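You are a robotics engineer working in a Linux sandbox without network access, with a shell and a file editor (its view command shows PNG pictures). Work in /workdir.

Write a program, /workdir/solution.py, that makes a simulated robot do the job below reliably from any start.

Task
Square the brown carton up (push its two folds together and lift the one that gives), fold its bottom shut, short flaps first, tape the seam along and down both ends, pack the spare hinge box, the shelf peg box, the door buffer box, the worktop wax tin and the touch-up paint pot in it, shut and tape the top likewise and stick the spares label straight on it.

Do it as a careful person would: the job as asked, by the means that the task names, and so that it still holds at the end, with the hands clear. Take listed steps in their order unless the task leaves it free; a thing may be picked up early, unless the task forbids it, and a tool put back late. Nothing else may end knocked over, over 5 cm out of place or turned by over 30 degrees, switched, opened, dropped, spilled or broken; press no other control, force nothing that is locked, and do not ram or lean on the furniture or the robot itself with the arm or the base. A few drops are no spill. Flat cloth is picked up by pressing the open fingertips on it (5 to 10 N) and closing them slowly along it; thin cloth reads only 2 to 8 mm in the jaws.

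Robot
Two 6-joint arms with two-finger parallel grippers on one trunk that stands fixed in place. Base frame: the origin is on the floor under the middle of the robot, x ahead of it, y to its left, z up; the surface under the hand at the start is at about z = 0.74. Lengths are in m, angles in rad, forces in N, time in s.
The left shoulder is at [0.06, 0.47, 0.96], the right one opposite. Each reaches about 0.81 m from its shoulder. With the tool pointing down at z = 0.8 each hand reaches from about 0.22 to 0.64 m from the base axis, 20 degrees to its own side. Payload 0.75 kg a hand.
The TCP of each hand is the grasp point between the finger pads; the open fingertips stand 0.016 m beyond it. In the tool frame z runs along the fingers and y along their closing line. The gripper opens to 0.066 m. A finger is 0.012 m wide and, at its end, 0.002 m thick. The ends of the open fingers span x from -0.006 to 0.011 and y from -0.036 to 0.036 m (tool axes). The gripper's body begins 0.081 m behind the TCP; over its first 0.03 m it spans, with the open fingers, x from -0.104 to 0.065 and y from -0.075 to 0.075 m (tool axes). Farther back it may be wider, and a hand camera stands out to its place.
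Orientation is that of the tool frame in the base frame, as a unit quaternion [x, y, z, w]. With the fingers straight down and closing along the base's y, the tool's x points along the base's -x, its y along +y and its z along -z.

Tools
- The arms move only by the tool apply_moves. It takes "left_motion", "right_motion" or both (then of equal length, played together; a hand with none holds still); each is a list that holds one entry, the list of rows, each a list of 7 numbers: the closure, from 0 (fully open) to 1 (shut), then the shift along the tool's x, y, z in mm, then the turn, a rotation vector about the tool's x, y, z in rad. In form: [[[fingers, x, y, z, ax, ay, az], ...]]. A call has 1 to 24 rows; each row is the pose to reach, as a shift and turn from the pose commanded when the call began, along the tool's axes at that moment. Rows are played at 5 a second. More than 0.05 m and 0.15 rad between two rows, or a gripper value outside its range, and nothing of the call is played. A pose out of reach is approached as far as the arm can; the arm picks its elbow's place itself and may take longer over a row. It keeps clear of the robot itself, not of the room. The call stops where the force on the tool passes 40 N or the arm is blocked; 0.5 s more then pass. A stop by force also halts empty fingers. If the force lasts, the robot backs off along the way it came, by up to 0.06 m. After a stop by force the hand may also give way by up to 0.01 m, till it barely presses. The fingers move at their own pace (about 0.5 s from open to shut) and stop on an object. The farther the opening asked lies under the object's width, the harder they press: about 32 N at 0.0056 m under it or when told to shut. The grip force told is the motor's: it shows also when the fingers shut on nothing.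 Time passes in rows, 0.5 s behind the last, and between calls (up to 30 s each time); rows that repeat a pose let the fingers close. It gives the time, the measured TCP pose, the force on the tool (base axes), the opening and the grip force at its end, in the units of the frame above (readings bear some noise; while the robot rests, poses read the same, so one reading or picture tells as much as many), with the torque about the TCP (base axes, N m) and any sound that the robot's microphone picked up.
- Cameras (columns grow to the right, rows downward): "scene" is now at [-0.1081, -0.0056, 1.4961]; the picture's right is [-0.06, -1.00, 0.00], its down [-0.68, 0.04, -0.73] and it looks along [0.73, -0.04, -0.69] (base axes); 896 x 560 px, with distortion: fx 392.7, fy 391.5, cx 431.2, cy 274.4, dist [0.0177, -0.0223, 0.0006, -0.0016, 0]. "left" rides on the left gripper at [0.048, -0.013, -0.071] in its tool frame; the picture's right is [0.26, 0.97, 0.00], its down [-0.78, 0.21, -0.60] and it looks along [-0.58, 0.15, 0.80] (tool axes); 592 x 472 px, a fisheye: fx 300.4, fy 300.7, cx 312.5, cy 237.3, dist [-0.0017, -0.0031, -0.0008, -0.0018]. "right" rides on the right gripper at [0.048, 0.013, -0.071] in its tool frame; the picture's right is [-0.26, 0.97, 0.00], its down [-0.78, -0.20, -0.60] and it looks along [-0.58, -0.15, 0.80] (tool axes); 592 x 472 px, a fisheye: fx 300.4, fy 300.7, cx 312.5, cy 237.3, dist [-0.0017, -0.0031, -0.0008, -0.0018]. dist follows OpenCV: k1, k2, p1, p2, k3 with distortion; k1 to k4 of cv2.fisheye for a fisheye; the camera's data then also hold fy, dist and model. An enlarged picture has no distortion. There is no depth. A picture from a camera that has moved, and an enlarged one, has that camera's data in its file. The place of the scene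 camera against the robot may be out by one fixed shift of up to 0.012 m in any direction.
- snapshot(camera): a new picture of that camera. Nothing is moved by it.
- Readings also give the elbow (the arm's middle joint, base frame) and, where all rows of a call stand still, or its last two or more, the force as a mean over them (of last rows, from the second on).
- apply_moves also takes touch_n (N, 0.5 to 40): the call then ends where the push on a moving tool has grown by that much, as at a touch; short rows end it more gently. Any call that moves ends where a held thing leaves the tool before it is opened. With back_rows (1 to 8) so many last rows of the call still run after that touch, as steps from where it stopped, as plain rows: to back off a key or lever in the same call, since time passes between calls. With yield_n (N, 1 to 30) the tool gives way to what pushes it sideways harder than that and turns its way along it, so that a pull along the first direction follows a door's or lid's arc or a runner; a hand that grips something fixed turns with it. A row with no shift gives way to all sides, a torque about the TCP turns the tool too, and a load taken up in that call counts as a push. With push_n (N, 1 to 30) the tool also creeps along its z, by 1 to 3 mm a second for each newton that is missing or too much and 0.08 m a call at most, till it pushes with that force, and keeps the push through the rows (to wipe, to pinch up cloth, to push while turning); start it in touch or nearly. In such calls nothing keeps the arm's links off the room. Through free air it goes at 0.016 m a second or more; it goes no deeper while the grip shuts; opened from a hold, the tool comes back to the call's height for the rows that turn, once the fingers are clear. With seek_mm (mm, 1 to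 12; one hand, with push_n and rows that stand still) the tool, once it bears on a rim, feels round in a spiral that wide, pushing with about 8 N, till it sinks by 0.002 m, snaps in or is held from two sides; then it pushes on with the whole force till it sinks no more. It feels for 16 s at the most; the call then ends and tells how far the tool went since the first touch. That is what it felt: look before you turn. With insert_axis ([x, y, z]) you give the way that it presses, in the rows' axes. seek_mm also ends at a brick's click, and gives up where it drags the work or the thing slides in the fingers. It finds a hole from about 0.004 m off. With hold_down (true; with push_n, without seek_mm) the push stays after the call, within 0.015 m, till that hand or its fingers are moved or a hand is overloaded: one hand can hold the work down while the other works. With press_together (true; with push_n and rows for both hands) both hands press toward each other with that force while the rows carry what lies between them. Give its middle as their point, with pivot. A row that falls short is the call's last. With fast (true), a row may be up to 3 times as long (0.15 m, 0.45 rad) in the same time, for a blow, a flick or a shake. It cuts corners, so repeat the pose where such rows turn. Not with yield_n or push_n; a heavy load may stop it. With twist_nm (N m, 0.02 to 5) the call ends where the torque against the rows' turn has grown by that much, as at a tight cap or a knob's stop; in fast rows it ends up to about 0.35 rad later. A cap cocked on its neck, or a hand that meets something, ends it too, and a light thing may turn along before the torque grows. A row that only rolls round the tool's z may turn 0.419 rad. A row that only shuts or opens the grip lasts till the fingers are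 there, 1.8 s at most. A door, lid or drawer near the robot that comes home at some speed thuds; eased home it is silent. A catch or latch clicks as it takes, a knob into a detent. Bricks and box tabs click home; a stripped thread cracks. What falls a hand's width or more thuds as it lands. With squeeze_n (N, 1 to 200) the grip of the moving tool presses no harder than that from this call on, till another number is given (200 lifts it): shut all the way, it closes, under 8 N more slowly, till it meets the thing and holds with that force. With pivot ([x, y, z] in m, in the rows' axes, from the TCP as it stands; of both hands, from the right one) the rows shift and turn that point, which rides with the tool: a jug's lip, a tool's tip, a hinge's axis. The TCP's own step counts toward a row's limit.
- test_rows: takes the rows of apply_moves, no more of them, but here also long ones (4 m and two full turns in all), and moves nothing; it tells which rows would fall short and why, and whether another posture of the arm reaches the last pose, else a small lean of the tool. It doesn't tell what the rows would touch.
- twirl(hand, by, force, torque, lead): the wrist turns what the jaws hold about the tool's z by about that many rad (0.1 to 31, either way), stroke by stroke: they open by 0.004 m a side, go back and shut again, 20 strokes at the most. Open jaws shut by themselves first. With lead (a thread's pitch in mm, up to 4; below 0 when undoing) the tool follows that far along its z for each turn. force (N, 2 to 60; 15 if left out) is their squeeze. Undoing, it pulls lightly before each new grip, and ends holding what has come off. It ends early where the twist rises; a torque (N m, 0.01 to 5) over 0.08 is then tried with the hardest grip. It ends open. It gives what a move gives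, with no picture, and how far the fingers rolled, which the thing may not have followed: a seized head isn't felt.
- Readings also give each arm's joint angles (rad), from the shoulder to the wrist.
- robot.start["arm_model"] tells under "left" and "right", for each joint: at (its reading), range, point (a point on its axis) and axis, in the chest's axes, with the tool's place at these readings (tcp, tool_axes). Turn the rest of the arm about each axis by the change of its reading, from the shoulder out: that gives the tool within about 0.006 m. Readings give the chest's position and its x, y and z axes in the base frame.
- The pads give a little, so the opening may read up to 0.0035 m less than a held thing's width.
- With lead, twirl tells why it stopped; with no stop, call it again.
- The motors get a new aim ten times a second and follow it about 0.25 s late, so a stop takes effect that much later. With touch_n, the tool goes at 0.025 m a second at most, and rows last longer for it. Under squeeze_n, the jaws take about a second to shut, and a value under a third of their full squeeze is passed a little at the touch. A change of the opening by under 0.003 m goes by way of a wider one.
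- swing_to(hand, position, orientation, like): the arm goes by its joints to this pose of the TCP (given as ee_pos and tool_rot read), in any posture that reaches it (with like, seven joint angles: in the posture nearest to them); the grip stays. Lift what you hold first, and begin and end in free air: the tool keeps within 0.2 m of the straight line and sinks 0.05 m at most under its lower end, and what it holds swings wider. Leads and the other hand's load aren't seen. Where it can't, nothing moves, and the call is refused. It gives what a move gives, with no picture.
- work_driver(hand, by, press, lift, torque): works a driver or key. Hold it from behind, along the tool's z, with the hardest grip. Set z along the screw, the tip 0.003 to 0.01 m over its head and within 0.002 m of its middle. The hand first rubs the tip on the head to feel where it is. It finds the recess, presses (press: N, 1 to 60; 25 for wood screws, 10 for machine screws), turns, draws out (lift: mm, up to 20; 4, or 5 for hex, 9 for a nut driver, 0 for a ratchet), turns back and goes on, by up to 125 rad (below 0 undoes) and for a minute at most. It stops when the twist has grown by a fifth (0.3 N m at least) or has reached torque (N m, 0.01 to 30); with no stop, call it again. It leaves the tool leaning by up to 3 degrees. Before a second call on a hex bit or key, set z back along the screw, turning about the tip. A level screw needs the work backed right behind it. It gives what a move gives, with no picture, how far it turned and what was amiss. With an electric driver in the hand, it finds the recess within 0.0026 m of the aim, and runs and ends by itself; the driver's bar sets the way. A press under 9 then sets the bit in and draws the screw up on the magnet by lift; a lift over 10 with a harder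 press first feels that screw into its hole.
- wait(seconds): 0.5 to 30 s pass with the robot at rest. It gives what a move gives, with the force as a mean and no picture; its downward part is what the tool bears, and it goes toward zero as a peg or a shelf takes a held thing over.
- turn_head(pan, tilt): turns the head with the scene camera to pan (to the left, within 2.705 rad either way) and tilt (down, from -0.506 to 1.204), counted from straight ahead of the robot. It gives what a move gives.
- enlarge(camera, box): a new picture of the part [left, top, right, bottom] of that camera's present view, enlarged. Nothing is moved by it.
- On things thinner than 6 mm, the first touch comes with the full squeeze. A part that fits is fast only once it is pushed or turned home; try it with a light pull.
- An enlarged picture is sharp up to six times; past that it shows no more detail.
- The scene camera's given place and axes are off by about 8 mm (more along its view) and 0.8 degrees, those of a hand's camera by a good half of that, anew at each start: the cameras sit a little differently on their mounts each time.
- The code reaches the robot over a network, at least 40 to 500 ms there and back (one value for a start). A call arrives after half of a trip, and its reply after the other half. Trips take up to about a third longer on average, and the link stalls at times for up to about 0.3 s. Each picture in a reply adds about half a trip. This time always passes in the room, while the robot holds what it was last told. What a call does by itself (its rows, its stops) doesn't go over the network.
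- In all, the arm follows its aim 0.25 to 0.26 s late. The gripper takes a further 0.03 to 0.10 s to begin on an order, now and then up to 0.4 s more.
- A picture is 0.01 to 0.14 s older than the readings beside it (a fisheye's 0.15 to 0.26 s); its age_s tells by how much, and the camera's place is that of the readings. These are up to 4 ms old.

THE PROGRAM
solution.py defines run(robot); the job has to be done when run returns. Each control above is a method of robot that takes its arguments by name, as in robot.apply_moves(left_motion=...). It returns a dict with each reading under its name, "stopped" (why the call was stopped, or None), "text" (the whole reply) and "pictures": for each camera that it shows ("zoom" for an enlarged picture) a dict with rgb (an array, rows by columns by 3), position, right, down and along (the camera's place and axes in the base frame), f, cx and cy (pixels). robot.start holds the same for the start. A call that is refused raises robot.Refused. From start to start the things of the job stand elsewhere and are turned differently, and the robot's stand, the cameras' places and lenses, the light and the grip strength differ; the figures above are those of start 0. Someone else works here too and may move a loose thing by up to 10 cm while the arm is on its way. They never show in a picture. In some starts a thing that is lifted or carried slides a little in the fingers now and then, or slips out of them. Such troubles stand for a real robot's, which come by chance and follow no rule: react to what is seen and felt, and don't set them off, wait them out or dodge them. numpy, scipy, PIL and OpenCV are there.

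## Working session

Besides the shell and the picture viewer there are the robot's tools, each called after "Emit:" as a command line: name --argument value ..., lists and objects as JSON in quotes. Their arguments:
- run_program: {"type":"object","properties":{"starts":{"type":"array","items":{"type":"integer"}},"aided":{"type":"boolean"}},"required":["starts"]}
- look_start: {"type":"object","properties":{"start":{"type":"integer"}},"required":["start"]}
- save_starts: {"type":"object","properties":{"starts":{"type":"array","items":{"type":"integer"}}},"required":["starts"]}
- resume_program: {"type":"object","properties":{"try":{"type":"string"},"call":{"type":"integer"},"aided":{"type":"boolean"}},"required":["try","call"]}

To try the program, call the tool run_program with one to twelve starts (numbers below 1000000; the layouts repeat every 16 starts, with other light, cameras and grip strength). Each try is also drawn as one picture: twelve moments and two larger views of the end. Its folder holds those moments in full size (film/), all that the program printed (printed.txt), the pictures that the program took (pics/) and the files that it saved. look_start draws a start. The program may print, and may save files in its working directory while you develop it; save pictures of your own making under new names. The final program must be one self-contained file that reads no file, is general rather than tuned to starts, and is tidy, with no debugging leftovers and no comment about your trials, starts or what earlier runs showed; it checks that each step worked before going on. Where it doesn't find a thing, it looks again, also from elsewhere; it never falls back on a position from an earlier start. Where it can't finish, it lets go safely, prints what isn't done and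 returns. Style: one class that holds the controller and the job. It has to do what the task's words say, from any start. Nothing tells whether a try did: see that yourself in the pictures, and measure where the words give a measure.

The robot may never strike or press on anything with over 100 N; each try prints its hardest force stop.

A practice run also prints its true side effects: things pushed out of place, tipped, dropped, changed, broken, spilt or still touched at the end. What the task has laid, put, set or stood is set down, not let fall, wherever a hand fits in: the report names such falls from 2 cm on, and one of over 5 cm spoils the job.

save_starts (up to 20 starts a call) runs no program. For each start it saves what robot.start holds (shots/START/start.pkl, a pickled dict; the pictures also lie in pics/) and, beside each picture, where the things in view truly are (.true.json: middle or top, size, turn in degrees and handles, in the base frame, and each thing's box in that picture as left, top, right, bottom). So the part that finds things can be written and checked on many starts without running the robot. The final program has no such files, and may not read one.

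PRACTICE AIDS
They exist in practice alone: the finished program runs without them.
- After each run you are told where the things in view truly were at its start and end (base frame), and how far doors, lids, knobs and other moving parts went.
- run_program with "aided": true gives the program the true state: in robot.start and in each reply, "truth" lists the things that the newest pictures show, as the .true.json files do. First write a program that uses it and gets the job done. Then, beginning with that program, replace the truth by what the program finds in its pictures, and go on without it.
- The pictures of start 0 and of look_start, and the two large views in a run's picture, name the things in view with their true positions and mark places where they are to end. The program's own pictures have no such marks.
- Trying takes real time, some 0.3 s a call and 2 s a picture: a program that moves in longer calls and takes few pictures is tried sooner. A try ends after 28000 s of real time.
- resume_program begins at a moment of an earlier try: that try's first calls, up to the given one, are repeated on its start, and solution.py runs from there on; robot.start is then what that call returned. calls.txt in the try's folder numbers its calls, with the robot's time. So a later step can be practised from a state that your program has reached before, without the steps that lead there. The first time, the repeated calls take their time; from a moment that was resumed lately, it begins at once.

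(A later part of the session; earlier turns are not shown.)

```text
truly, parts that move: brown carton left bottom flap turns from 90 (shut) to 0 (open) degrees: 0 at the start, 0 to 158.4 on the way, 89.7 at the end; brown carton front bottom flap turns from 90 (shut) to 0 (open) degrees: 0 at the start, -2.4 to 90.4 on the way, 90 at the end; brown carton back bottom flap turns from 90 (shut) to 0 (open) degrees: 0 at the start, -1.6 to 90.4 on the way, 90 at the end; brown carton left wall turns from 90 (shut) to 0 (open) degrees: 2 at the start, 2 to 112.3 on the way, 87.8 at the end; brown carton right bottom flap turns from 90 (shut) to 0 (open) degrees: -0 at the start, -4.1 to 161.4 on the way, 89.8 at the end; brown carton back wall turns from 90 (shut) to 0 (open) degrees: 178 at the start, 45 to 178 on the way, 92.2 at the end; brown carton left top flap turns from 90 (shut) to 0 (open) degrees: 0 at the start, 0 to 151.4 on the way, 90 at the end; brown carton front top flap turns from 90 (shut) to 0 (open) degrees: 0 at the start, -85.1 to 90.3 on the way, 90.3 at the end
[377] tape | rrr| r| r| snap
[727] tape | rr| rr| r| snap
[754] Drawing back, because the left hand has no room for its work. label_carton:2016 lay_label:1901 take_label:1874 choose:124 choose:877
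[761] Drawing back, because the left hand has no room for its work. label_carton:2016 lay_label:1901 take_label:1874 choose:124 choose:877
[765] Stopped because the left hand has no room for its work. label_carton:2016 lay_label:1901 take_label:1874 choose:124 choose:877
1725s real

start 20: the program ran to its end; ended at 211 s after 104 calls; force stops 0; side effects: none; picture: runs/137_start20/film.png
truly, at the start (base frame, m): spare hinge box middle [0.332, 0.174, 0.757], turned 71.0 degrees; brown carton inside top [0.33, -0.296, 0.828], turned -92.0 degrees; shelf peg box middle [0.492, -0.021, 0.753], turned -32.0 degrees; door buffer box middle [0.456, -0.098, 0.755], turned 170.0 degrees; worktop wax tin middle [0.304, -0.095, 0.753], turned -63.0 degrees; touch-up paint pot middle [0.566, -0.201, 0.765], turned -99.0 degrees; spares label middle [0.45, 0.137, 0.815], turned -97.0 degrees; brown carton back top flap middle [0.463, -0.471, 0.752], turned to 0.0 degrees (shut 90.0, open 0.0); brown carton back wall middle [0.369, -0.468, 0.752], turned to 178.0 degrees (shut 90.0, open 0.0); brown carton front top flap middle [0.469, -0.301, 0.742], turned to 0.0 degrees (shut 90.0, open 0.0); brown carton back bottom flap middle [0.275, -0.464, 0.752], turned to 0.0 degrees (shut 90.0, open 0.0); brown carton left top flap middle [0.466, -0.266, 0.749], turned to 0.0 degrees (shut 90.0, open 0.0); brown carton left wall middle [0.376, -0.263, 0.749], turned to 2.0 degrees (shut 90.0, open 0.0); brown carton front bottom flap middle [0.281, -0.295, 0.742], turned to 0.0 degrees (shut 90.0, open 0.0); brown carton left bottom flap middle [0.286, -0.26, 0.749], turned to 0.0 degrees (shut 90.0, open 0.0); blue tape gun middle [0.444, -0.693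, 0.769], turned 27.0 degrees
truly, at the end (base frame, m): brown carton middle [0.375, -0.298, 0.742], turned -92.0 degrees; spare hinge box middle [0.332, 0.174, 0.757], turned 71.0 degrees; brown carton inside top [0.33, -0.296, 0.828], turned -92.0 degrees; shelf peg box middle [0.492, -0.021, 0.753], turned -32.0 degrees; door buffer box middle [0.456, -0.098, 0.755], turned 170.0 degrees; worktop wax tin middle [0.304, -0.095, 0.753], turned -63.0 degrees; touch-up paint pot middle [0.566, -0.201, 0.765], turned -99.0 degrees; spares label middle [0.45, 0.137, 0.815], turned -97.0 degrees; brown carton right bottom flap middle [0.278, -0.5, 0.745], turned to -0.0 degrees (shut 90.0, open 0.0); blue tape gun middle [0.444, -0.693, 0.769], turned 27.0 degrees; brown carton back bottom flap middle [0.275, -0.464, 0.752], turned to 0.0 degrees (shut 90.0, open 0.0); brown carton back wall middle [0.369, -0.468, 0.752], turned to 178.0 degrees (shut 90.0, open 0.0)
truly, parts that move: brown carton back top flap turns from 90 (shut) to 0 (open) degrees: 0 at the start, 0 to 0 on the way, 0 at the end; brown carton back wall turns from 90 (shut) to 0 (open) degrees: 178 at the start, 178 to 178 on the way, 178 at the end; brown carton front top flap turns from 90 (shut) to 0 (open) degrees: 0 at the start, 0 to 0 on the way, 0 at the end; brown carton back bottom flap turns from 90 (shut) to 0 (open) degrees: 0 at the start, 0 to 0 on the way, 0 at the end; brown carton left top flap turns from 90 (shut) to 0 (open) degrees: 0 at the start, 0 to 0 on the way, 0 at the end; brown carton left wall turns from 90 (shut) to 0 (open) degrees: 2 at the start, 2 to 2 on the way, 2 at the end; brown carton front bottom flap turns from 90 (shut) to 0 (open) degrees: 0 at the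 start, 0 to 0 on the way, 0 at the end; brown carton left bottom flap turns from 90 (shut) to 0 (open) degrees: 0 at the start, 0 to 0 on the way, 0 at the end
[103] Stopped because the touch-up paint pot is not to be seen. get_ready:1984 survey:981 find_good:1048 search:1030
205s real

start 29: the program ran to its end; ended at 2132 s after 850 calls; force stops 0; side effects: none; picture: runs/137_start29/film.png
truly, at the start (base frame, m): brown carton middle [0.487, -0.142, 0.742], turned -112.0 degrees; spare hinge box middle [0.392, 0.192, 0.757], turned 100.0 degrees; brown carton inside top [0.445, -0.126, 0.828], turned -112.0 degrees; shelf peg box middle [0.338, 0.027, 0.753], turned -52.0 degrees; door buffer box middle [0.494, 0.179, 0.755], turned -62.0 degrees; worktop wax tin middle [0.37, 0.286, 0.753], turned -118.0 degrees; touch-up paint pot middle [0.48, 0.069, 0.765], turned -167.0 degrees; spares label middle [0.609, 0.121, 0.815], turned -94.0 degrees; brown carton back bottom flap middle [0.337, -0.265, 0.752], turned to 0.0 degrees (shut 90.0, open 0.0); brown carton back wall middle [0.424, -0.3, 0.752], turned to 178.0 degrees (shut 90.0, open 0.0); brown carton right bottom flap middle [0.327, -0.299, 0.745], turned to -0.0 degrees (shut 90.0, open 0.0); brown carton front bottom flap middle [0.399, -0.107, 0.742], turned to 0.0 degrees (shut 90.0, open 0.0); brown carton left bottom flap middle [0.416, -0.076, 0.749], turned to 0.0 degrees (shut 90.0, open 0.0); brown carton left wall middle [0.499, -0.109, 0.749], turned to 2.0 degrees (shut 90.0, open 0.0); label feeder middle [0.635, 0.119, 0.777], turned -94.0 degrees; brown carton back top flap middle [0.511, -0.335, 0.752], turned to 0.0 degrees (shut 90.0, open 0.0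)
truly, at the end (base frame, m): brown carton middle [0.427, -0.033, 0.792], turned 2.0 degrees; spares label middle [0.424, -0.076, 0.845], turned -87.0 degrees
truly, parts that move: brown carton back bottom flap turns from 90 (shut) to 0 (open) degrees: 0 at the start, -1.2 to 90.6 on the way, 90 at the end; brown carton back wall turns from 90 (shut) to 0 (open) degrees: 178 at the start, 45 to 178 on the way, 91.4 at the end; brown carton right bottom flap turns from 90 (shut) to 0 (open) degrees: -0 at the start, -4.7 to 159 on the way, 89.7 at the end; brown carton front bottom flap turns from 90 (shut) to 0 (open) degrees: 0 at the start, -1.8 to 90.5 on the way, 90 at the end; brown carton left bottom flap turns from 90 (shut) to 0 (open) degrees: 0 at the start, 0 to 154.7 on the way, 89.7 at the end; brown carton left wall turns from 90 (shut) to 0 (open) degrees: 2 at the start, 2 to 115.3 on the way, 88.6 at the end; brown carton back top flap turns from 90 (shut) to 0 (open) degrees: 0 at the start, -95.6 to 90.6 on the way, 90.1 at the end; brown carton front top flap turns from 90 (shut) to 0 (open) degrees: 0 at the start, -88.3 to 90.5 on the way, 90.4 at the end
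[160] Drawing back, because something has slipped out of the jaws. clear_away:1191 shift_good:1157 set_down:1129 travel:831 pass_through:852
[406] tape | rr| rr| r| snap
[532] Drawing back, because the fingers came down on the door buffer box. pack:1828 hand_over:1862 shift_good:1149 pick:1115
[598] Drawing back, because the worktop wax tin has moved. pack:1829 pick:1111
[793] tape | rrrr| rr| r| snap
[848] The carton is packed, taped and labelled.
2132s real
```

```bash
cd /workdir; wc -l src/*.py; ls runs | tail -15; cat dev/ed.py dev/spy.py dev/mo.py dev/rd.py
```

```text
    82 src/00_head.py
   211 src/10_geom.py
   307 src/20_vision.py
   285 src/30_motion.py
   196 src/40_eyes.py
   122 src/50_goods.py
   280 src/60_carton.py
   212 src/70_flaps.py
   100 src/75_tape.py
   135 src/80_pack.py
   111 src/90_job.py
  2041 total
136_start7
136_start8
136_start9
137_start18
137_start20
137_start21
137_start23
137_start24
137_start25
137_start26
137_start27
137_start28
137_start29
137_start30
137_start31
import re,sys
def sub(fn,a,b,cnt=1):
    p='/workdir/src/'+fn+'.py'; s=open(p).read()
    assert s.count(a)>=1,('missing',a[:60])
    assert cnt!=1 or s.count(a)==1,('many',a[:60])
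    open(p,'w').write(s.replace(a,b))
def method(fn,name,new):
    p='/workdir/src/'+fn+'.py'; s=open(p).read()
    m=re.search(r'^(    |)def '+name+r'\(.*?(?=^\1def |^\1# ----|^class |\Z)',s,re.S|re.M); assert m,name
    tail='' if m.end()==len(s) else '\n' if m.group(1) else '\n\n'
    open(p,'w').write(s[:m.start()]+(new.strip('\n')+'\n'+tail if new.strip() else '')+s[m.end():])
import sys; sys.path.insert(0,'/workdir/dev')
from st import *
from why import why
def spy(p,count=8):
    def choose(hand,paths,closure=None,without=(),near=0.02):
        try: return Packer.choose(p,hand,paths,closure,without,near)
        except NoRoom:
            print(hand,len(paths)); why(p,hand,paths[::max(1,len(paths)//count)],closure,without); raise
    p.choose=choose
    def no(*a,**k): raise SystemError
    p.call=no
def tryit(run,n,f):
    p=packer(run,n); p.now=p._now; spy(p); print('==',run,n,p.carton.row.round(3),np.degrees(p.carton.upper).round(),p.edge)
    try: f(p)
    except (NoRoom,SystemError) as e: print(repr(e))
    return p
if __name__=='__main__':
    tryit('136_start8',684,lambda p:p.slide(WORK,WORK_YAW,0.025))
    def g(p): p.find_gun=lambda:0; p.take_gun()
    p=tryit('136_start12',852,g); print(p.gun[:2,3],np.degrees(yaw_of(p.gun)))
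    for n in (470,475,480):
        q=load('136_start12',n)
        if 'right' in q.held: G=q.held['right'].grip; print(n,q.gun[:2,3],np.degrees(yaw_of(q.gun)),round(np.degrees(np.arctan2(-G[2,2],G[0,2]))))
    tryit('136_start12',745,lambda p:p.crease(FAR))
import cv2,glob,numpy as np,sys
# mo.py cols w  run:n run:n ... : montage of overlays (o<n>.jpg) or, with z<k>, of the k-th zoom picture
cols,w=int(sys.argv[1]),int(sys.argv[2]); h=w*5//8; out=[]
for a in sys.argv[3:]:
    r,ns=a.split(':'); d=glob.glob(f'/workdir/runs/{r.replace("s","_start")}')[0]
    for n in ns.split(','):
        if n[0]=='z': f=sorted(glob.glob(d+'/pics/*zoom.png'),key=lambda f:int(f.split('/')[-1].split('_')[0]))[int(n[1:])]
        elif n[0]=='p': f=glob.glob(d+f'/pics/{int(n[1:]):03d}_*.png')[0]
        elif n[0]=='f': f=sorted(glob.glob(d+'/film/*'))[int(n[1:])]
        else: f=f'{d}/o{int(n):04d}.jpg'
        i=(255*(cv2.imread(f)/255.)**0.8).astype(np.uint8); k=min(w/i.shape[1],h/i.shape[0]); i=cv2.resize(i,None,fx=k,fy=k,interpolation=cv2.INTER_AREA)[:h,:w]
        b=np.zeros((h,w,3),np.uint8); b[:i.shape[0],:i.shape[1]]=i; cv2.putText(b,f'{r}:{n}',(4,16),0,0.5,(0,255,255),2); out.append(b)
out+=[0*out[0]]*(-len(out)%cols)
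cv2.imwrite('/workdir/tmp/m.png',np.vstack([np.hstack(out[i:i+cols]) for i in range(0,len(out),cols)]))
import sys; sys.path.insert(0,'/workdir/dev')
from st import *
# rd.py run a b : readings per call
L=load(sys.argv[1].replace('s','_start'))
for n in range(int(sys.argv[2]),int(sys.argv[3])+1):
    p=Packer.__new__(Packer); p.__dict__.update(vars(L(n))); p.now=p._now; o=f'{n}'
    for h in HANDS:
        if np.linalg.norm(p.aim[h][:3,3]-PARKS[h])>0.02: o+=f" {h[0]}{(put(p.at(h),TIP*Z)*1000).round().astype(int).tolist()}e{(p.lag(h)*1000).round().astype(int).tolist()}F{np.round(p.now[h+'_ft_force']).astype(int).tolist()}P{p.push[h].round().astype(int).tolist()}".replace(', ',',')
    print(o,*re.findall(r"heard:.*",p.now['text']))
```

```bash
cd /workdir; cat src/90_job.py src/40_eyes.py
```

```text
    # ---- the job ----

    def release(self, hand):
        """Put back what a hand still holds, and draw it back."""
        with suppress(Trouble):
            self.settle(hand)
            held = self.held.get(hand)
            if held and self.gap(hand) > 0.01:
                self.by(hand, 0.03 * Z, step=0.012)
                self.set_down(hand, [shift(held.home, 0.06 * Z), held.home])
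        self.held.pop(hand, None)
        self.load.pop(hand, None)
        self.nose[hand] = TIP * Z
        with suppress(Trouble):
            self.grip(min(self.closure[hand], 0.6), hand)
        with suppress(Trouble):
            if np.linalg.norm(self.at(hand)[:3, 3] - PARKS[hand]) > 0.03:
                self.back_off(hand)

    def withdraw(self, *hands):
        for hand in hands or HANDS[::-1]:
            self.release(hand)
        self.park(*hands)

    def insist(self, step, remedy, tries=3):
        """Do a part of a step; after trouble, apply a remedy and try again."""
        for _ in range(tries - 1):
            try:
                return step()
            except Trouble as trouble:
                print(f"Once more, because {trouble}.")
                remedy()
        return step()

    def attempt(self, step, *arguments, tries=4):
        """Do a step; after trouble, draw back, look at everything anew and try again."""
        for count in range(tries):
            try:
                if count:
                    self.survey()
                return step(*arguments)
            except Trouble as trouble:
                print(f"Drawing back, because {trouble}.")
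                with suppress(Trouble):
                    self.withdraw()
                if count == tries - 1 or count and isinstance(trouble, NoRoom):
                    raise

    def get_ready(self):
        """Learn the errors of the arms and the camera, find everything and make room."""
        self.face_table()
        self.calibrate(12, False)
        self.survey()
        self.attempt(self.calibrate, 3, True)
        self.survey()
        self.clear_table()
        self.attempt(self.calibrate, 3, True)
        self.survey()

    def open_carton(self):
        if self.carton.height is None:
            if self.carton.row[3] == FLAT:
                self.lay_ready()
            if self.carton.row[3] < rad(32):
                self.push_folds()
            self.stand_up()
        self.square()

    def shut_and_tape(self):
        self.slide(WORK, WORK_YAW, 0.025)
        self.shut_short_flaps()
        self.slide(WORK, WORK_YAW)
        self.shut_long_flaps()
        self.tape_seam()

    def stand_upright(self):
        self.slide((max(0.4, self.edge + 0.11), -0.19), rad(10))
        if self.carton.height == INVERTED:
            self.turn_over()
        self.spread_long_flaps()

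    def label_carton(self):
        self.slide((0.42, -0.12), 0)
        if self.label_skew() is None:
            self.lay_label()
        for x in (0.06, 0.035, 0.01, 0.104):
            self.dab(self.on_label(x), True)
        skew = self.label_skew()
        if skew is None or skew > rad(8):
            raise Trouble("the label does not lie straight on the carton")

    def work(self):
        """Do the whole job, or tell what is left of it."""
        plan = [("squaring the carton up", self.open_carton), ("shutting and taping its bottom", self.shut_and_tape),
                ("standing it upright", self.stand_upright), *[(f"packing the {name}", self.pack, name) for name in GOODS],
                ("shutting and taping its top", self.shut_and_tape), ("sticking the label on", self.label_carton)]
        try:
            self.get_ready()
            while plan:
                self.attempt(*plan[0][1:])
                del plan[0]
            print("The carton is packed, taped and labelled.")
        except Trouble as trouble:
            with suppress(Trouble):
                self.withdraw()
            print(f"Stopped because {trouble}. Not done: {', '.join(step[0] for step in plan)}.")


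def run(robot):
    Packer(robot).work()

    # ---- looking ----

    def look(self, middle, half):
        """An enlarged view of what lies within half of a point."""
        correction = nudge(self.camera_error, WORK)
        whole = SimpleNamespace(**{**vars(self.scene), "eye": correction @ self.scene.eye})
        middle = np.asarray(middle, float)
        size = np.minimum(half * pixels_per_metre(whole, middle) * np.array([1, 0.8]), np.divide(whole.size, 2))
        centre = np.clip(project(whole, middle), size, whole.size - size)
        box = np.r_[centre - size, centre + size].round().astype(int).tolist()
        picture = self.call("enlarge", camera="scene", box=box)["pictures"]["zoom"]
        view = view_of(picture)
        view.eye, view.rgb, view.fields = correction @ view.eye, picture["rgb"], {}
        view.tones = tones(view.rgb) - self.table_tones
        solid = cv2.morphologyEx(coloured(view, "dark").astype(np.uint8), cv2.MORPH_OPEN, np.ones((9, 9)))
        view.hidden = cv2.dilate(solid, np.ones((9, 9))) > 0
        return view

    def park(self, *hands):
        for hand in hands or HANDS:
            if np.linalg.norm(self.aim[hand][:3, 3] - PARKS[hand]) > 0.01:
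                self.travel(hand, tool(PARKS[hand], -Z, Y))

    def face_table(self):
        self.things["leaflet"] = (pose([0.85, -0.3, 0.9]), np.array([0.27, 0.4, 0.2]))
        self.things["unseen"] = (pose([0.5, 0, TABLE]), np.array([0.5, 1, 0.08]))
        self.park()
        self.call("turn_head", pan=-0.22, tilt=0.9)
        picture = self.call("snapshot", camera="scene")["pictures"]["scene"]
        self.scene = view_of(picture)
        spots = np.mgrid[0.35:0.55:0.01, -0.5:0.3:0.01, TABLE:1].reshape(3, -1).T
        self.table_tones = np.median(sample(tones(picture["rgb"]), project(self.scene, spots)), axis=0)

    def showing(self, hand, low, high, least_dip):
        """A free pose, between two heights, in which the camera sees both fingertips, if there is one."""
        side, eye = 1 if hand == "left" else -1, self.scene.eye[:3, 3]
        for _ in range(3000):
            x, y, z, dip, yaw, roll = self.rng.uniform([self.edge + 0.04, -0.15, low, least_dip, -120, -120],
                                                       [0.55, self.left_edge - 0.05 if side > 0 else 0.6, high, 90, 30, 120])
            T = tip([x, side * y, z], dipped(heading(rad(side * yaw)), dip), heading(rad(side * yaw + 90)))
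            T = resting(turned(T, T[:3, 2], rad(roll), T[:3, 3]), z)
            room, track = best_track(hand, [shift(T, 0.05 * Z), T])
            if room > 0.3 and np.linalg.norm(T[:3, 3] - SHOULDER[hand]) > 0.38 * (low == TABLE) and (self.clearances(hand, track, 0).min(axis=0)[1:] > 0.025).all():
                middles, radii = arm_balls(hand, track[-1:], hand_balls(0)[4:])
                rays = np.array([unit(end - eye) for end in finger_ends(T)])
                apart = np.linalg.norm(np.cross(middles[0, :, None] - eye, rays), axis=-1) - radii[:, None]
                if apart.min() > 0.012 and (middles[0, :, 2] - radii).min() > TABLE + 0.012:
                    return T

    def calibrate(self, count, touch):
        """Show the fingertips to the camera, in the air or on the table, and find its errors and those of the joints."""
        for k, hand in enumerate(HANDS):
            self.grip(0, hand)
            shown = sum(arm == k for arm, _ in self.touches) if touch else 0
            for _ in range(2 * count):
                T = self.showing(hand, *((TABLE, TABLE, 65) if touch else (0.85, 1.02, 15))) if shown < count else None
                if T is None:
                    break
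                self.travel(hand, [shift(T, 0.05 * Z), T] if touch else T)
                with suppress(Trouble):
                    if touch and self.touch_table(hand, T):
                        self.touches.append((k, self.joints(hand) - self.offset[hand]))
                view = self.look(T[:3, 3], 0.11)
                marks = finger_marks(view, self.at(hand), self.gap(hand))
                view = SimpleNamespace(eye=inverse(nudge(self.camera_error, WORK)) @ view.eye, f=view.f, centre=view.centre)
                self.sightings += [(k, self.joints(hand) - self.offset[hand], view, *mark) for mark in marks]
                if touch:
                    self.go(hand, shift(T, 0.05 * Z))
                shown += bool(marks)
            self.park(hand)
        errors, misfit = fit_errors(self.sightings, self.touches)
        if misfit > 0.002 or len(self.sightings) < 20:
            raise Trouble("the arms and the camera do not agree")
        self.camera_error = errors[12:]
        for hand, offset in zip(HANDS, errors.reshape(3, 6)):
            self.offset[hand], self.q[hand] = offset, self.q[hand] + offset - self.offset[hand]
            self.aim[hand] = forward(hand, self.q[hand])

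    def touch_table(self, hand, T):
        self.go(hand, shift(T, 0.01 * Z), step=0.015)
        for depth in (0.004, 0.009, 0.014):
            self.go(hand, shift(T, -depth * Z), step=0.0025)
            if self.lag(hand)[2] > 0.003:
                return True
        return False

    def survey(self):
        """Find everything on the table; what the carton now hides counts as standing where it was last seen."""
        self.park()
        if self.carton.height is None:
            self.find_furniture()
        finders = {name: partial(self.find_good, name) for name in GOODS if name not in self.packed}
        for name, find in {**finders, "label feeder": self.find_label, "tape gun": self.find_gun}.items():
            with suppress(Trouble if name in self.things else ()):
                find()
        if min(self.bend(LEFT), self.bend(RIGHT)) > 40:
            bend = 90 if self.tape_seen().mean() > 0.2 else SPRUNG
            self.expect(LEFT, bend)
            self.expect(RIGHT, bend)
        else:
            self.find_carton([150 if self.carton.height else 0] * 4)
        self.things.pop("unseen", None)

    def find_furniture(self):
        """The table's near and left edges, and the leaflet that stands at its back."""
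        view = self.look([0.5, -0.1, TABLE], 0.7)
        spots = np.mgrid[0.2:0.42:0.002, -0.6:0.3:0.01, TABLE:1].transpose(1, 2, 3, 0)[:, :, 0]
        wood = (np.abs(sample(view.tones, project(view, spots))) < [0.12, 0.15, 0.2]).all(axis=-1)
        self.edge = np.median(spots[np.cumsum(wood - 0.5, axis=0).argmin(axis=0), 0, 0])
        spots = np.mgrid[0.36:0.75:0.01, 0.335:0.55:0.005, TABLE:1].transpose(1, 2, 3, 0)[:, :, 0]
        strips = np.median(sample(view.tones, project(view, spots)), axis=0)
        self.left_edge = spots[0, np.argmax(np.r_[np.abs(strips[3:] - strips[:-3]).max(axis=1), 1] > 0.06), 1] + 0.01
        feet = [sight(view, pixels, TABLE) for pixels in blobs(coloured(view, "white"), 3, 300)]
        feet = [p[(p[:, 0] > 0.4) & (p[:, 0] < 0.85) & (np.abs(p[:, 1] + 0.25) < 0.45)] for p in feet]
        feet = [p for p in feet if len(p) > 300 and np.ptp(p[:, 1]) > 0.22]
        if feet:
            points = min(feet, key=lambda p: p[:, 0].min())
            depths = {yaw: points @ heading(yaw) for yaw in rad(np.arange(-40, 41))}
            yaw = max(depths, key=lambda yaw: (depths[yaw] < depths[yaw].min() + 0.015).sum())
            local = put(inverse(flat([0, 0, 0], yaw)), points[depths[yaw] < depths[yaw].min() + 0.02])
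            middle = put(flat([0, 0, 0], yaw), [local[:, 0].min() + 0.1, (local[:, 1].min() + local[:, 1].max()) / 2, 0.87])
            self.things["leaflet"] = (flat(middle, yaw), np.array([0.1, np.ptp(local[:, 1]) / 2 + 0.005, 0.13]))

    def search(self, name, colour, z, fit, half):
        """Look for a thing where it was last seen, then at each patch of its colour, then with the arms away."""
        for attempt in range(3):
            if attempt == 0 and name in self.things:
                places = [self.things[name][0][:3, 3]]
            else:
                if attempt == 2:
                    self.park()
                view = self.look([0.48, -0.12, TABLE], 0.66)
                patches = blobs(coloured(view, colour), 3, (0.012 * pixels_per_metre(view, WORK)) ** 2)
                places = [sight(view, pixels.mean(axis=0), z) for pixels in patches]
                places = [p for p in places if self.edge - 0.03 < p[0] < 0.8 and -0.8 < p[1] < 0.6
                          and box_distance(*self.things["leaflet"], p) > 0][:4]
            for place in places:
                view = self.look(place, half)
                scale = pixels_per_metre(view, place)
                for pixels in blobs(coloured(view, colour), 0.005 * scale, (0.015 * scale) ** 2)[:3]:
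                    found = fit(view, pixels, sight(view, pixels.mean(axis=0), z))
                    if found is not None:
                        return found
        raise Trouble(f"the {name} is not to be seen")

    def find_good(self, name):
        colour, size, is_round = GOODS[name]
        solid = drum(size[0], size[2]) if is_round else block(size)

        def fit(view, pixels, middle):
            whole, best, least = with_print(view, pixels, pixels_per_metre(view, middle)), None, 0.003
            for order in ([0, 1, 2], [0, 2, 1], [1, 2, 0]):
                corners, upright = solid[:, order], is_round and order[2] == 2
                starts = [flat([*middle[:2], TABLE + size[order[2]] / 2], k * np.pi / 4) for k in range(1 if upright else 4)]
                T, misfit = fit_outline([(view, np.eye(4), whole, corners)], starts, LEVEL_DOUBT)
                if misfit < least:
                    best, least = SimpleNamespace(T=T, size=size[order], corners=corners, round=upright), misfit - 0.001
                if least < 0.0003:
                    break
            return best

        good = self.goods[name] = self.search(name, colour, TABLE + size[2] / 2, fit, 0.13)
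        self.things[name] = (good.T, good.size / 2)
        return good

    def find_label(self):
        """The label on its feeder; its x axis points into the feeder."""

        def fit(view, pixels, middle):
            starts = [flat(middle, yaw) for yaw in (-0.5, 0, 0.5)]
            T, misfit = fit_outline([(view, np.eye(4), pixels, block(LABEL))], starts, LEVEL_DOUBT)
            return flat(T[:3, 3], wrap(yaw_of(T), np.pi)) if misfit < 0.003 else None

        self.label = self.search("label feeder", "white", TABLE + 0.075, fit, 0.15)
        self.things["label feeder"] = (along(self.label, [0.0145, 0, -0.037]), np.array([0.0715, 0.06, 0.039]))

    def find_gun(self):
        def fit(view, pixels, middle):
            scale = pixels_per_metre(view, middle)
            blue = blobs(coloured(view, "bluish"), 2, (0.03 * scale) ** 2)
            away = [sight(view, part.mean(axis=0), middle[2]) - middle for part in blue]
            hubs, handles = ([k for k, d in enumerate(away) if near < np.linalg.norm(d) < far] for near, far in ((0, 0.06), (0.09, 0.17)))
            if hubs and handles:
                parts = [(pixels, drum(0.106, 0.05) + ROLL), (blue[hubs[0]], drum(0.072, 0) + ROLL + 0.024 * Z),
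                         (blue[handles[0]], block([0.124, 0.02, 0.03]) + HANDLE)]
                start = along(flat(middle, np.arctan2(*-away[handles[0]][1::-1]) - 0.2), -ROLL * [1, 1, 0])
                T, misfit = fit_outline([(view, np.eye(4), *part) for part in parts], [start], LEVEL_DOUBT)
                return T if misfit < 0.003 else None

        self.gun = self.search("tape gun", "tape", TABLE + 0.029, fit, 0.24)
        self.note_gun()

    def note_gun(self):
        for name, (middle, half) in GUN_PARTS.items():
            self.things[name] = (along(self.gun, middle), np.array(half))
```

```bash
cd /workdir; cat src/00_head.py src/30_motion.py
```

```text
"""Squares, shuts, tapes, packs and labels a folding carton with two arms."""
import re
from contextlib import suppress
from functools import partial
from itertools import groupby, product
from types import SimpleNamespace

import cv2
import numpy as np
from scipy import ndimage
from scipy.optimize import least_squares
from scipy.spatial.transform import Rotation

X, Y, Z = np.eye(3)
HANDS = ("left", "right")
rad = np.radians

# The arms: shoulders, links, joint ranges, and how far each joint trails its aim.
SHOULDER = {"left": np.array([0.06, 0.47, 0.96]), "right": np.array([0.06, -0.47, 0.96])}
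UPPER, CRANK, FORE, HAND = np.hypot(0.3, 0.06), np.arctan2(0.06, 0.3), 0.3, 0.2
Q_MIN = np.array([-3.054, -1.815, 0.035, -3.054, -1.832, -3.054])
Q_MAX = np.array([3.054, 1.221, 3.106, 3.054, 2.199, 3.054])
MIRROR = {"left": np.array([-1, 1, 1, -1, 1, -1]), "right": np.ones(6)}
FRICTION = np.array([0.005, 0.0098, 0.0088, 0.0036, 0.0032, 0.006])
GIVE = np.array([0.0095, 0.003, 0.0065, 0.012, 0.012, 0.04])
FARTHEST_LEAD = 0.057
FLANGE = np.array([[0.0, 0, 1], [0, 1, 0], [-1, 0, 0]])
TIP, JAW, TABLE = 0.016, 0.066, 0.74
FINGER = np.array([(x, y, 0.0155) for x in (-0.0012, 0.0084) for y in (0.0003, 0.0012)]
                  + [(x, y, -0.012) for x in (-0.0114, 0.0137) for y in (0.0028, 0.0135)])
WORK, WORK_YAW = np.array([0.41, -0.145, TABLE]), rad(47)
PARKS = {"left": [0.3, 0.5, 1.08], "right": [0.26, -0.66, 1.1]}

# The carton: half its inner length and width, and the hinges of its short and long flaps from its middle.
LENGTH, WIDTH, HINGE, FLAP, BOARD = 0.12, 0.085, (0.047, 0.0505), 0.085, 0.0037
FLAT, SPRUNG = rad(2), 52
INVERTED, UPRIGHT = TABLE + HINGE[1] + FLAP, TABLE + HINGE[1] + BOARD
FLAPS = ("far flap", "left flap", "near flap", "right flap")
FAR, LEFT, NEAR, RIGHT = range(4)

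# Colours, by log(red / green), log(blue / green) and log(green), each less that of the table.
COLOURS = {
    "blue": lambda u, v, w: (u < -0.45) & (v > 0.55),
    "bluish": lambda u, v, w: (u < -0.4) & (v > 0.4),
    "yellow": lambda u, v, w: (u < 0.13) & (v < -0.45),
    "red": lambda u, v, w: (u > 0.55) & (v > -0.12),
    "orange": lambda u, v, w: (u > 0.3) & (v < -0.4 * u) & (v > -1.75 * u),
    "green": lambda u, v, w: (u < -0.2) & (v < -0.65 * u) & (v < 0.25),
    "tape": lambda u, v, w: (v < -0.28) & (u > -0.2 * v) & (v < -1.6 * u),
    "white": lambda u, v, w: (w > 0.1) & (v > 0.15) & (u > -0.33) & (u < 0),
    "dark": lambda u, v, w: (w < -0.5) & (v > 0.13) & (u < -0.03) & (u > -0.42),
}
COMPASS = np.array([np.cos(rad(np.arange(0, 360, 7.5))), np.sin(rad(np.arange(0, 360, 7.5)))])

# The goods: colour, size and whether they are round; then their places in the carton, out of the short flaps' way.
GOODS = {
    "spare hinge box": ("blue", np.array([0.078, 0.050, 0.034]), False),
    "shelf peg box": ("yellow", np.array([0.058, 0.040, 0.026]), False),
    "door buffer box": ("red", np.array([0.070, 0.036, 0.030]), False),
    "worktop wax tin": ("orange", np.array([0.052, 0.052, 0.027]), True),
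    "touch-up paint pot": ("green", np.array([0.042, 0.042, 0.050]), True),
}
BERTHS = dict(zip(GOODS, np.array([(0, -35, -3), (0, 45, -3), (0, -35, 31), (0, -33, 61), (0, 45, 23)]) / 1000))
# The tape gun, x from handle to roller and z along the roll's axis: its parts, and balls that enclose it.
HANDLE, ROLL, ROLLER = np.array([-0.088, -0.017, 0]), np.array([0.035, 0.0095, 0.001]), np.array([0.142, -0.0505, 0])
GUN_PARTS = {"tape gun": (ROLL, (0.052, 0.052, 0.028)), "gun's handle": (HANDLE, (0.064, 0.012, 0.016)),
             "gun's head": ((0.11, -0.035, 0), (0.045, 0.03, 0.028))}
GUN_PLATE = np.array([(x, y, -28) for x, y in ((140, -61.5), (95, -48.5), (-40.5, -33.5), (-40.5, 22), (65, 21.5), (147, -52.5))]) / 1000
GUN_GRIP = np.array([-0.078, -0.017, -0.004])
GUN_BALLS = np.array([[0.02, 0, -0.004, 0.03], [0.036, 0.01, 0, 0.058], [0.142, -0.051, 0.012, 0.017],
                      [0.142, -0.051, -0.012, 0.017], [0.1, -0.03, 0, 0.03], [-0.14, -0.017, 0, 0.02]])
# The roller's way in mm from the middle of the carton's top, the gun's pitch and skew, and its push ahead and upward
# in N. The way runs inside the card because the gun gives in the jaws; the skew keeps its side plate off the far edge.
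TAPE_ON = [(175, 50, 55, -10, 0, 0), (162, 25, 58, -10, 0, 0), (162, -44, 66, -11, 0, 0), (123, -44, 67, -11, -5, 0),
           (123, -20, 64, -8, -5, 2), (124, 5, 60, -3, -5, 2), (124, 20, 56, 0, -3, 0), (114, 20, 56, 0, 0, 0),
           (108, 6, 56, 0, 0, -4), (80, 4, 60, 0, 0, -7), (35, 4, 62, 0, 0, -7)]
TAPE_OFF = [(-40, 3, 54, 0, 0, -7), (-110, 3, 45, 0, 0, -7), (-128, 4, 35, 0, 0, -6), (-141, 2, 30, 0, 0, 0),
            (-141, -12, 29, 0, 0, 0), (-116, -12, 29, 0, 5, 0), (-116, -48, 29, 0, 5, 0), (-135, -46, 45, 0, 2, 0),
            (-165, -30, 52, 0, 0, 0), (-185, 65, 54, 0, 0, 0)]
LABEL = np.array([0.114, 0.076, 0])
LEVEL_DOUBT = np.array([0.05, 0.05, 0, 0, 0, 1])


class Packer:
    """The controller and the job."""

    def __init__(self, robot):
        self.robot, self.now = robot, robot.start
        self.rng = np.random.default_rng(0)
        self.aim, self.q, self.lead, self.sent, self.closure, self.load = {}, {}, {}, {}, {}, {}
        self.push, self.nose = {}, {hand: TIP * Z for hand in HANDS}
        self.offset, self.camera_error = {hand: np.zeros(6) for hand in HANDS}, np.zeros(6)
        self.scene = self.table_tones = self.gun = self.gun_home = self.label = None
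        self.carton = SimpleNamespace(row=np.array([0.42, -0.2, rad(-85), FLAT]), height=None, upper=np.zeros(4), lower=np.zeros(4))
        self.sightings, self.touches, self.edge, self.left_edge = [], [], 0.24, 0.35
        self.goods, self.held, self.packed, self.heard, self.drift = {}, {}, [], "", 0.0
        self.things = {"trunk": (pose([-0.07, 0, 0.4]), np.array([0.257, 0.68, 0.435]))}
        for hand in HANDS:
            self.closure[hand] = 0.0
            self.settle(hand)
            self.sent[hand] = forward(hand, self.q[hand] - sag(hand, self.q[hand]))

    # ---- readings ----

    def call(self, name, **arguments):
        try:
            reply = getattr(self.robot, name)(**arguments)
        except self.robot.Refused as refusal:
            raise NoRoom(f"the robot refuses: {refusal}") from None
        if "left_ee_pos" in reply:
            self.now = reply
        self.heard += " ".join(re.findall(r"heard:.*", reply["text"]))
        return reply

    def at(self, hand):
        return forward(hand, self.joints(hand))

    def joints(self, hand):
        return self.offset[hand] + MIRROR[hand] * np.delete(self.now[hand + "_joint angles"], 2)

    def gap(self, hand):
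        return self.now[hand + "_finger_gap"]

    def lag(self, hand):
        return self.at(hand)[:3, 3] - self.aim[hand][:3, 3]

    def settle(self, hand):
        """Take the measured pose for the aim."""
        self.aim[hand], self.q[hand] = self.at(hand), self.joints(hand)
        self.lead[hand], self.push[hand] = np.zeros(6), np.zeros(3)

    def resync(self, hand):
        """In free air the tool should stand at its aim; what it lacks is put down to the record of the command."""
        self.q[hand] = self.joints(hand)
        self.sent[hand] = self.command(hand, self.q[hand], np.zeros(3))

    def true_up(self, hand):
        for _ in range(2):
            if steps(self.at(hand), self.aim[hand], 0.004, 0.04) > 1:
                aim = self.aim[hand]
                self.resync(hand)
                self.go(hand, aim, step=0.02, turn=0.08)

    # ---- moves ----

    def command(self, hand, q, force):
        """What to send for a posture, aiming off for friction, weight and the force to be given."""
        self.lead[hand] = np.clip(self.lead[hand] + 4 * (q - self.q[hand]), -FRICTION, FRICTION)
        self.q[hand], self.aim[hand], self.push[hand] = q, forward(hand, q), force
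        torque = levers(hand, q, put(self.aim[hand], self.nose[hand])) @ force
        if hand in self.load:
            weight, balls = self.load[hand]
            torque += weight * levers(hand, q, put(self.aim[hand], balls[0, :3]))[:, 2]
        return forward(hand, q - self.offset[hand] + self.lead[hand] - sag(hand, q) + GIVE * torque)

    def play(self, tracks, **options):
        """Send each hand through its postures and forces, one a row."""
        poses = {hand: [self.sent[hand]] for hand in tracks}
        for row in zip(*tracks.values()):
            goals = {hand: self.command(hand, *entry) for hand, entry in zip(tracks, row)}
            n = max(steps(poses[hand][-1], T, 0.048, 0.145) for hand, T in goals.items())
            for hand, T in goals.items():
                poses[hand] += [between(poses[hand][-1], T, i / n) for i in range(1, n + 1)]
        done, lacking = 0, np.zeros(2)
        while done < len(poses[hand]) - 1:
            for hand, sent in poses.items():
                rows = inverse(sent[done]) @ np.array(sent[done + 1:done + 25])
                options[hand + "_motion"] = [np.c_[np.full(len(rows), self.closure[hand]), 1000 * rows[:, :3, 3],
                                                   Rotation.from_matrix(rows[:, :3, :3]).as_rotvec()].tolist()]
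            reply = self.call("apply_moves", **options)
            short = np.array(re.findall(r"row (\d+):[^:]*short by ([0-9.]+) m and ([0-9.]+) rad", reply["text"]), float).reshape(-1, 3)
            done += int(short[:, 0].min(initial=len(rows)))
            lacking += short[:, 1:].sum(axis=0)
            self.sent.update({hand: sent[done] for hand, sent in poses.items()})
            self.check_move(reply, tracks, (lacking > [0.02, 0.12]).any())

    def check_move(self, reply, hands, short=False):
        """A stop leaves both hands commanded to where they are; after a mere slip the idle one takes up its hold again."""
        why = reply["stopped"] or short and "out of reach"
        if not why:
            return
        for hand in HANDS if reply["stopped"] else hands:
            self.sent[hand] = pose(reply[hand + "_ee_pos"], Rotation.from_quat(reply[hand + "_tool_rot"]).as_matrix())
        for hand in hands:
            self.settle(hand)
        if "left the tool" not in why:
            raise Trouble("a move fell short: " + why)
        for hand in set(HANDS) - set(hands):
            self.play({hand: [(self.q[hand], self.push[hand])]})
        raise Slip("something has slipped out of the jaws")

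    def swing(self, hand, rows):
        """Go to the last of some postures joint by joint, as is best where the wrist is nearly straight."""
        before, (q, force) = self.q[hand], rows[-1]
        T = self.command(hand, q, force)
        try:
            reply = self.call("swing_to", hand=hand, position=T[:3, 3].tolist(), like=np.insert(MIRROR[hand] * q, 2, 0).tolist(),
                              orientation=Rotation.from_matrix(T[:3, :3]).as_quat().tolist())
        except NoRoom:
            self.q[hand] = before
            return self.play({hand: rows})
        self.sent[hand] = T
        self.check_move(reply, [hand])

    def move(self, paths, step=0.03, turn=0.1, rest=0, push=None, **options):
        """Straight moves through the poses given for each hand, the hands in step.

        push gives, for a hand, the force that it is to bear on the work with: one for all poses or one for each.
        """
        paths = {h: [p] if isinstance(p, np.ndarray) else list(p) for h, p in paths.items()}
        forces = {h: np.broadcast_to((push or {}).get(h, 0.0), (len(p), 3)) for h, p in paths.items()}
        tracks, last = {h: [(self.q[h], self.push[h])] for h in paths}, dict(self.aim)
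        for k, leg in enumerate(zip(*paths.values())):
            n = max(max(steps(last[h], T, step, turn), int(np.linalg.norm(forces[h][k] - tracks[h][-1][1]) / 3))
                    for h, T in zip(paths, leg))
            for hand, T in zip(paths, leg):
                before = tracks[hand][-1][1]
                for t in np.arange(1, n + 1) / n:
                    q = nearest_posture(hand, between(last[hand], T, t), tracks[hand][-1][0])
                    if q is None or (q < Q_MIN).any() or (q > Q_MAX).any():
                        raise Trouble(f"the {hand} hand cannot reach {T[:3, 3].round(2)}")
                    tracks[hand].append((q, before + t * (forces[hand][k] - before)))
                last[hand] = T
        self.play({h: t[1:] + t[-1:] * rest for h, t in tracks.items()}, **options)

    def go(self, hand, path, push=0.0, **options):
        self.move({hand: path}, push={hand: push}, **options)

    def by(self, hand, offset, **options):
        self.go(hand, shift(self.aim[hand], offset), **options)

    def grip(self, closure, *hands, **options):
        self.closure.update({hand: float(closure) for hand in hands})
        self.play({hand: [(self.q[hand], self.push[hand])] * 3 for hand in hands}, **options)

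    def regrip(self, hand, gap, T, push=0.0):
        """Change the opening on the way to a pose; card that slides out of the jaws meanwhile is no mishap."""
        self.closure[hand] = 1 - gap / JAW
        for _ in range(3):
            with suppress(Slip):
                return self.go(hand, T, push, step=0.003, rest=2)

    def bear(self, hand, force, reach=0.02):
        """Push with a force on what the fingers meet within reach of their aim."""
        way, gone, more = unit(force), 0.0, 0.0
        for _ in range(6):
            self.by(hand, more * way, push=force, step=0.004)
            more = self.lag(hand) @ way
            gone += more
            if abs(more) < 0.002:
                return
            if abs(gone) > reach:
                break
        raise Trouble(f"the {hand} hand does not meet the carton where it should")

    def balls(self, hand, closure=None):
        balls = hand_balls(self.closure[hand] if closure is None else closure)
        return np.vstack([balls, self.load[hand][1]]) if hand in self.load else balls

    def clearances(self, hand, track, closure=None, without=()):
        """For each posture, how far the arm and its load stay from each thing in the room."""
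        points, radii = arm_balls(hand, np.atleast_2d(track), self.balls(hand, closure))
        gaps = [points[..., 2] - TABLE + 0.03 * ("table" in without) * (np.arange(len(radii)) < 8)]
        gaps += [box_distance(*box, points) for name, box in self.things.items() if name not in without]
        other = HANDS[hand == "left"]
        if other not in without:
            others, their_radii = arm_balls(other, self.q[other][None], self.balls(other))
            gaps.append((np.linalg.norm(points[:, :, None] - others[0], axis=-1) - their_radii).min(axis=-1))
        return (np.array(gaps) - radii).min(axis=-1).T

    def route(self, hand, goal):
        """Corners of a free way to a posture, found by growing a tree from each end."""
        start = self.q[hand]
        need = np.minimum(self.clearances(hand, [start, goal]).min(axis=0) - 0.002, 0.03)

        def free(a, b):
            track = np.linspace(a, b, int(np.abs(b - a).max() / 0.03) + 2)
            blocked = (self.clearances(hand, track) < need).any(axis=1)
            return (True, b) if not blocked.any() else (False, track[max(blocked.argmax() - 2, 0)])

        if free(start, goal)[0]:
            return [start, goal]
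        low = np.maximum(np.minimum(start, goal) - 0.7, Q_MIN + 0.1)
        high = np.minimum(np.maximum(start, goal) + 0.7, Q_MAX - 0.1)
        low[2] = max(low[2], 0.5)
        trees = [[[start]], [[goal]]]
        for count in range(1500):
            target, tips = self.rng.uniform(low, high), {}
            for side in (count % 2, 1 - count % 2):
                branch = min(trees[side], key=lambda way: np.linalg.norm(way[-1] - target))
                joined, target = free(branch[-1], target)
                tips[side] = branch + [target]
                trees[side].append(tips[side])
            if joined:
                way = tips[0] + tips[1][::-1]
                way = np.vstack([np.linspace(a, b, 4, endpoint=False) for a, b in zip(way, way[1:])] + [goal])
                corners = [0]
                while corners[-1] < len(way) - 1:
                    i = corners[-1]
                    corners.append(next((j for j in range(len(way) - 1, i, -1) if free(way[i], way[j])[0]), i + 1))
                return way[corners]
        raise Trouble(f"no free way for the {hand} hand")

    def travel(self, hand, path):
        """Go round everything to the first pose of path, in a posture that can follow the rest."""
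        path = [path] if isinstance(path, np.ndarray) else path
        tracks = [follow(hand, path, q) for q in postures(hand, path[0])]
        tracks = [t for t in tracks if t[0] > 0]
        if not tracks:
            raise Trouble(f"the {hand} hand cannot reach {path[0][:3, 3].round(2)}")
        for _ in range(5):
            goal = max(tracks, key=lambda t: min(t[0], 0.3) - 0.02 * np.abs(t[1][0] - self.q[hand]).sum())[1][0]
            if self.pass_through(hand, self.route(hand, goal)):
                return self.true_up(hand)
        raise Trouble(f"the {hand} wrist keeps turning the other way")

    def pass_through(self, hand, corners):
        """Follow a route from posture to posture, and tell whether the wrist has kept to it."""
        track = []
        for leg, (a, b) in enumerate(zip(corners, corners[1:]), 1):
            n = int(np.abs(b - a).max() / 0.12) + 1
            while True:
                poses = [forward(hand, q) for q in np.linspace(a, b, n + 1)]
                if all(steps(A, B, 0.036, 0.115) == 1 for A, B in zip(poses, poses[1:])):
                    break
                n += 1 + n // 8
            track += [(leg * (abs(q[4]) < 0.24), q) for q in np.linspace(a, b, n + 1)[1:]]
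        track[-2:] = [(0, q) for _, q in track[-2:]]
        for straight, part in groupby(track, lambda entry: entry[0]):
            rows = [(q, np.zeros(3)) for _, q in part]
            if straight:
                self.swing(hand, rows)
            else:
                self.play({hand: rows})
            if np.abs(self.joints(hand) - self.q[hand]).max() > 0.5:
                self.resync(hand)
                return False
        return True

    def rate(self, hand, path, closure, without, near):
        """How well an arm can follow a path: up to 1, and below 0 if it cannot."""
        room, track = best_track(hand, path)
        if room < 0.02:
            return -1.0
        gap = self.clearances(hand, track, closure, ("table", *without)).min()
        return min(room / 0.3, 1) / 3 + min(gap / near, 1) * 2 / 3 if gap > 0 else max(gap * 10, -0.9)

    def choose(self, hand, paths, closure=None, without=(), near=0.02):
        """Of many paths, listed from the most wanted on, the best that the arm can follow."""
        best, most = None, 0.0
        for i, path in enumerate(paths):
            cost = 0.1 * i / len(paths)
            if most > 1 - cost:
                break
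            score = self.rate(hand, path, closure, without, near) - cost
            if score > most:
                best, most = path, score
        if best is None:
            raise NoRoom(f"the {hand} hand has no room for its work")
        return best

    def back_off(self, hand):
        """Draw a hand back and up from whatever it touches."""
        self.settle(hand)
        for offset in (0.03 * Z - 0.04 * self.aim[hand][:3, 2], 0.04 * Z, -0.04 * self.aim[hand][:3, 2]):
            if follow(hand, [self.aim[hand], shift(self.aim[hand], offset)], self.q[hand])[0] > 0:
                return self.by(hand, offset, step=0.012)
```

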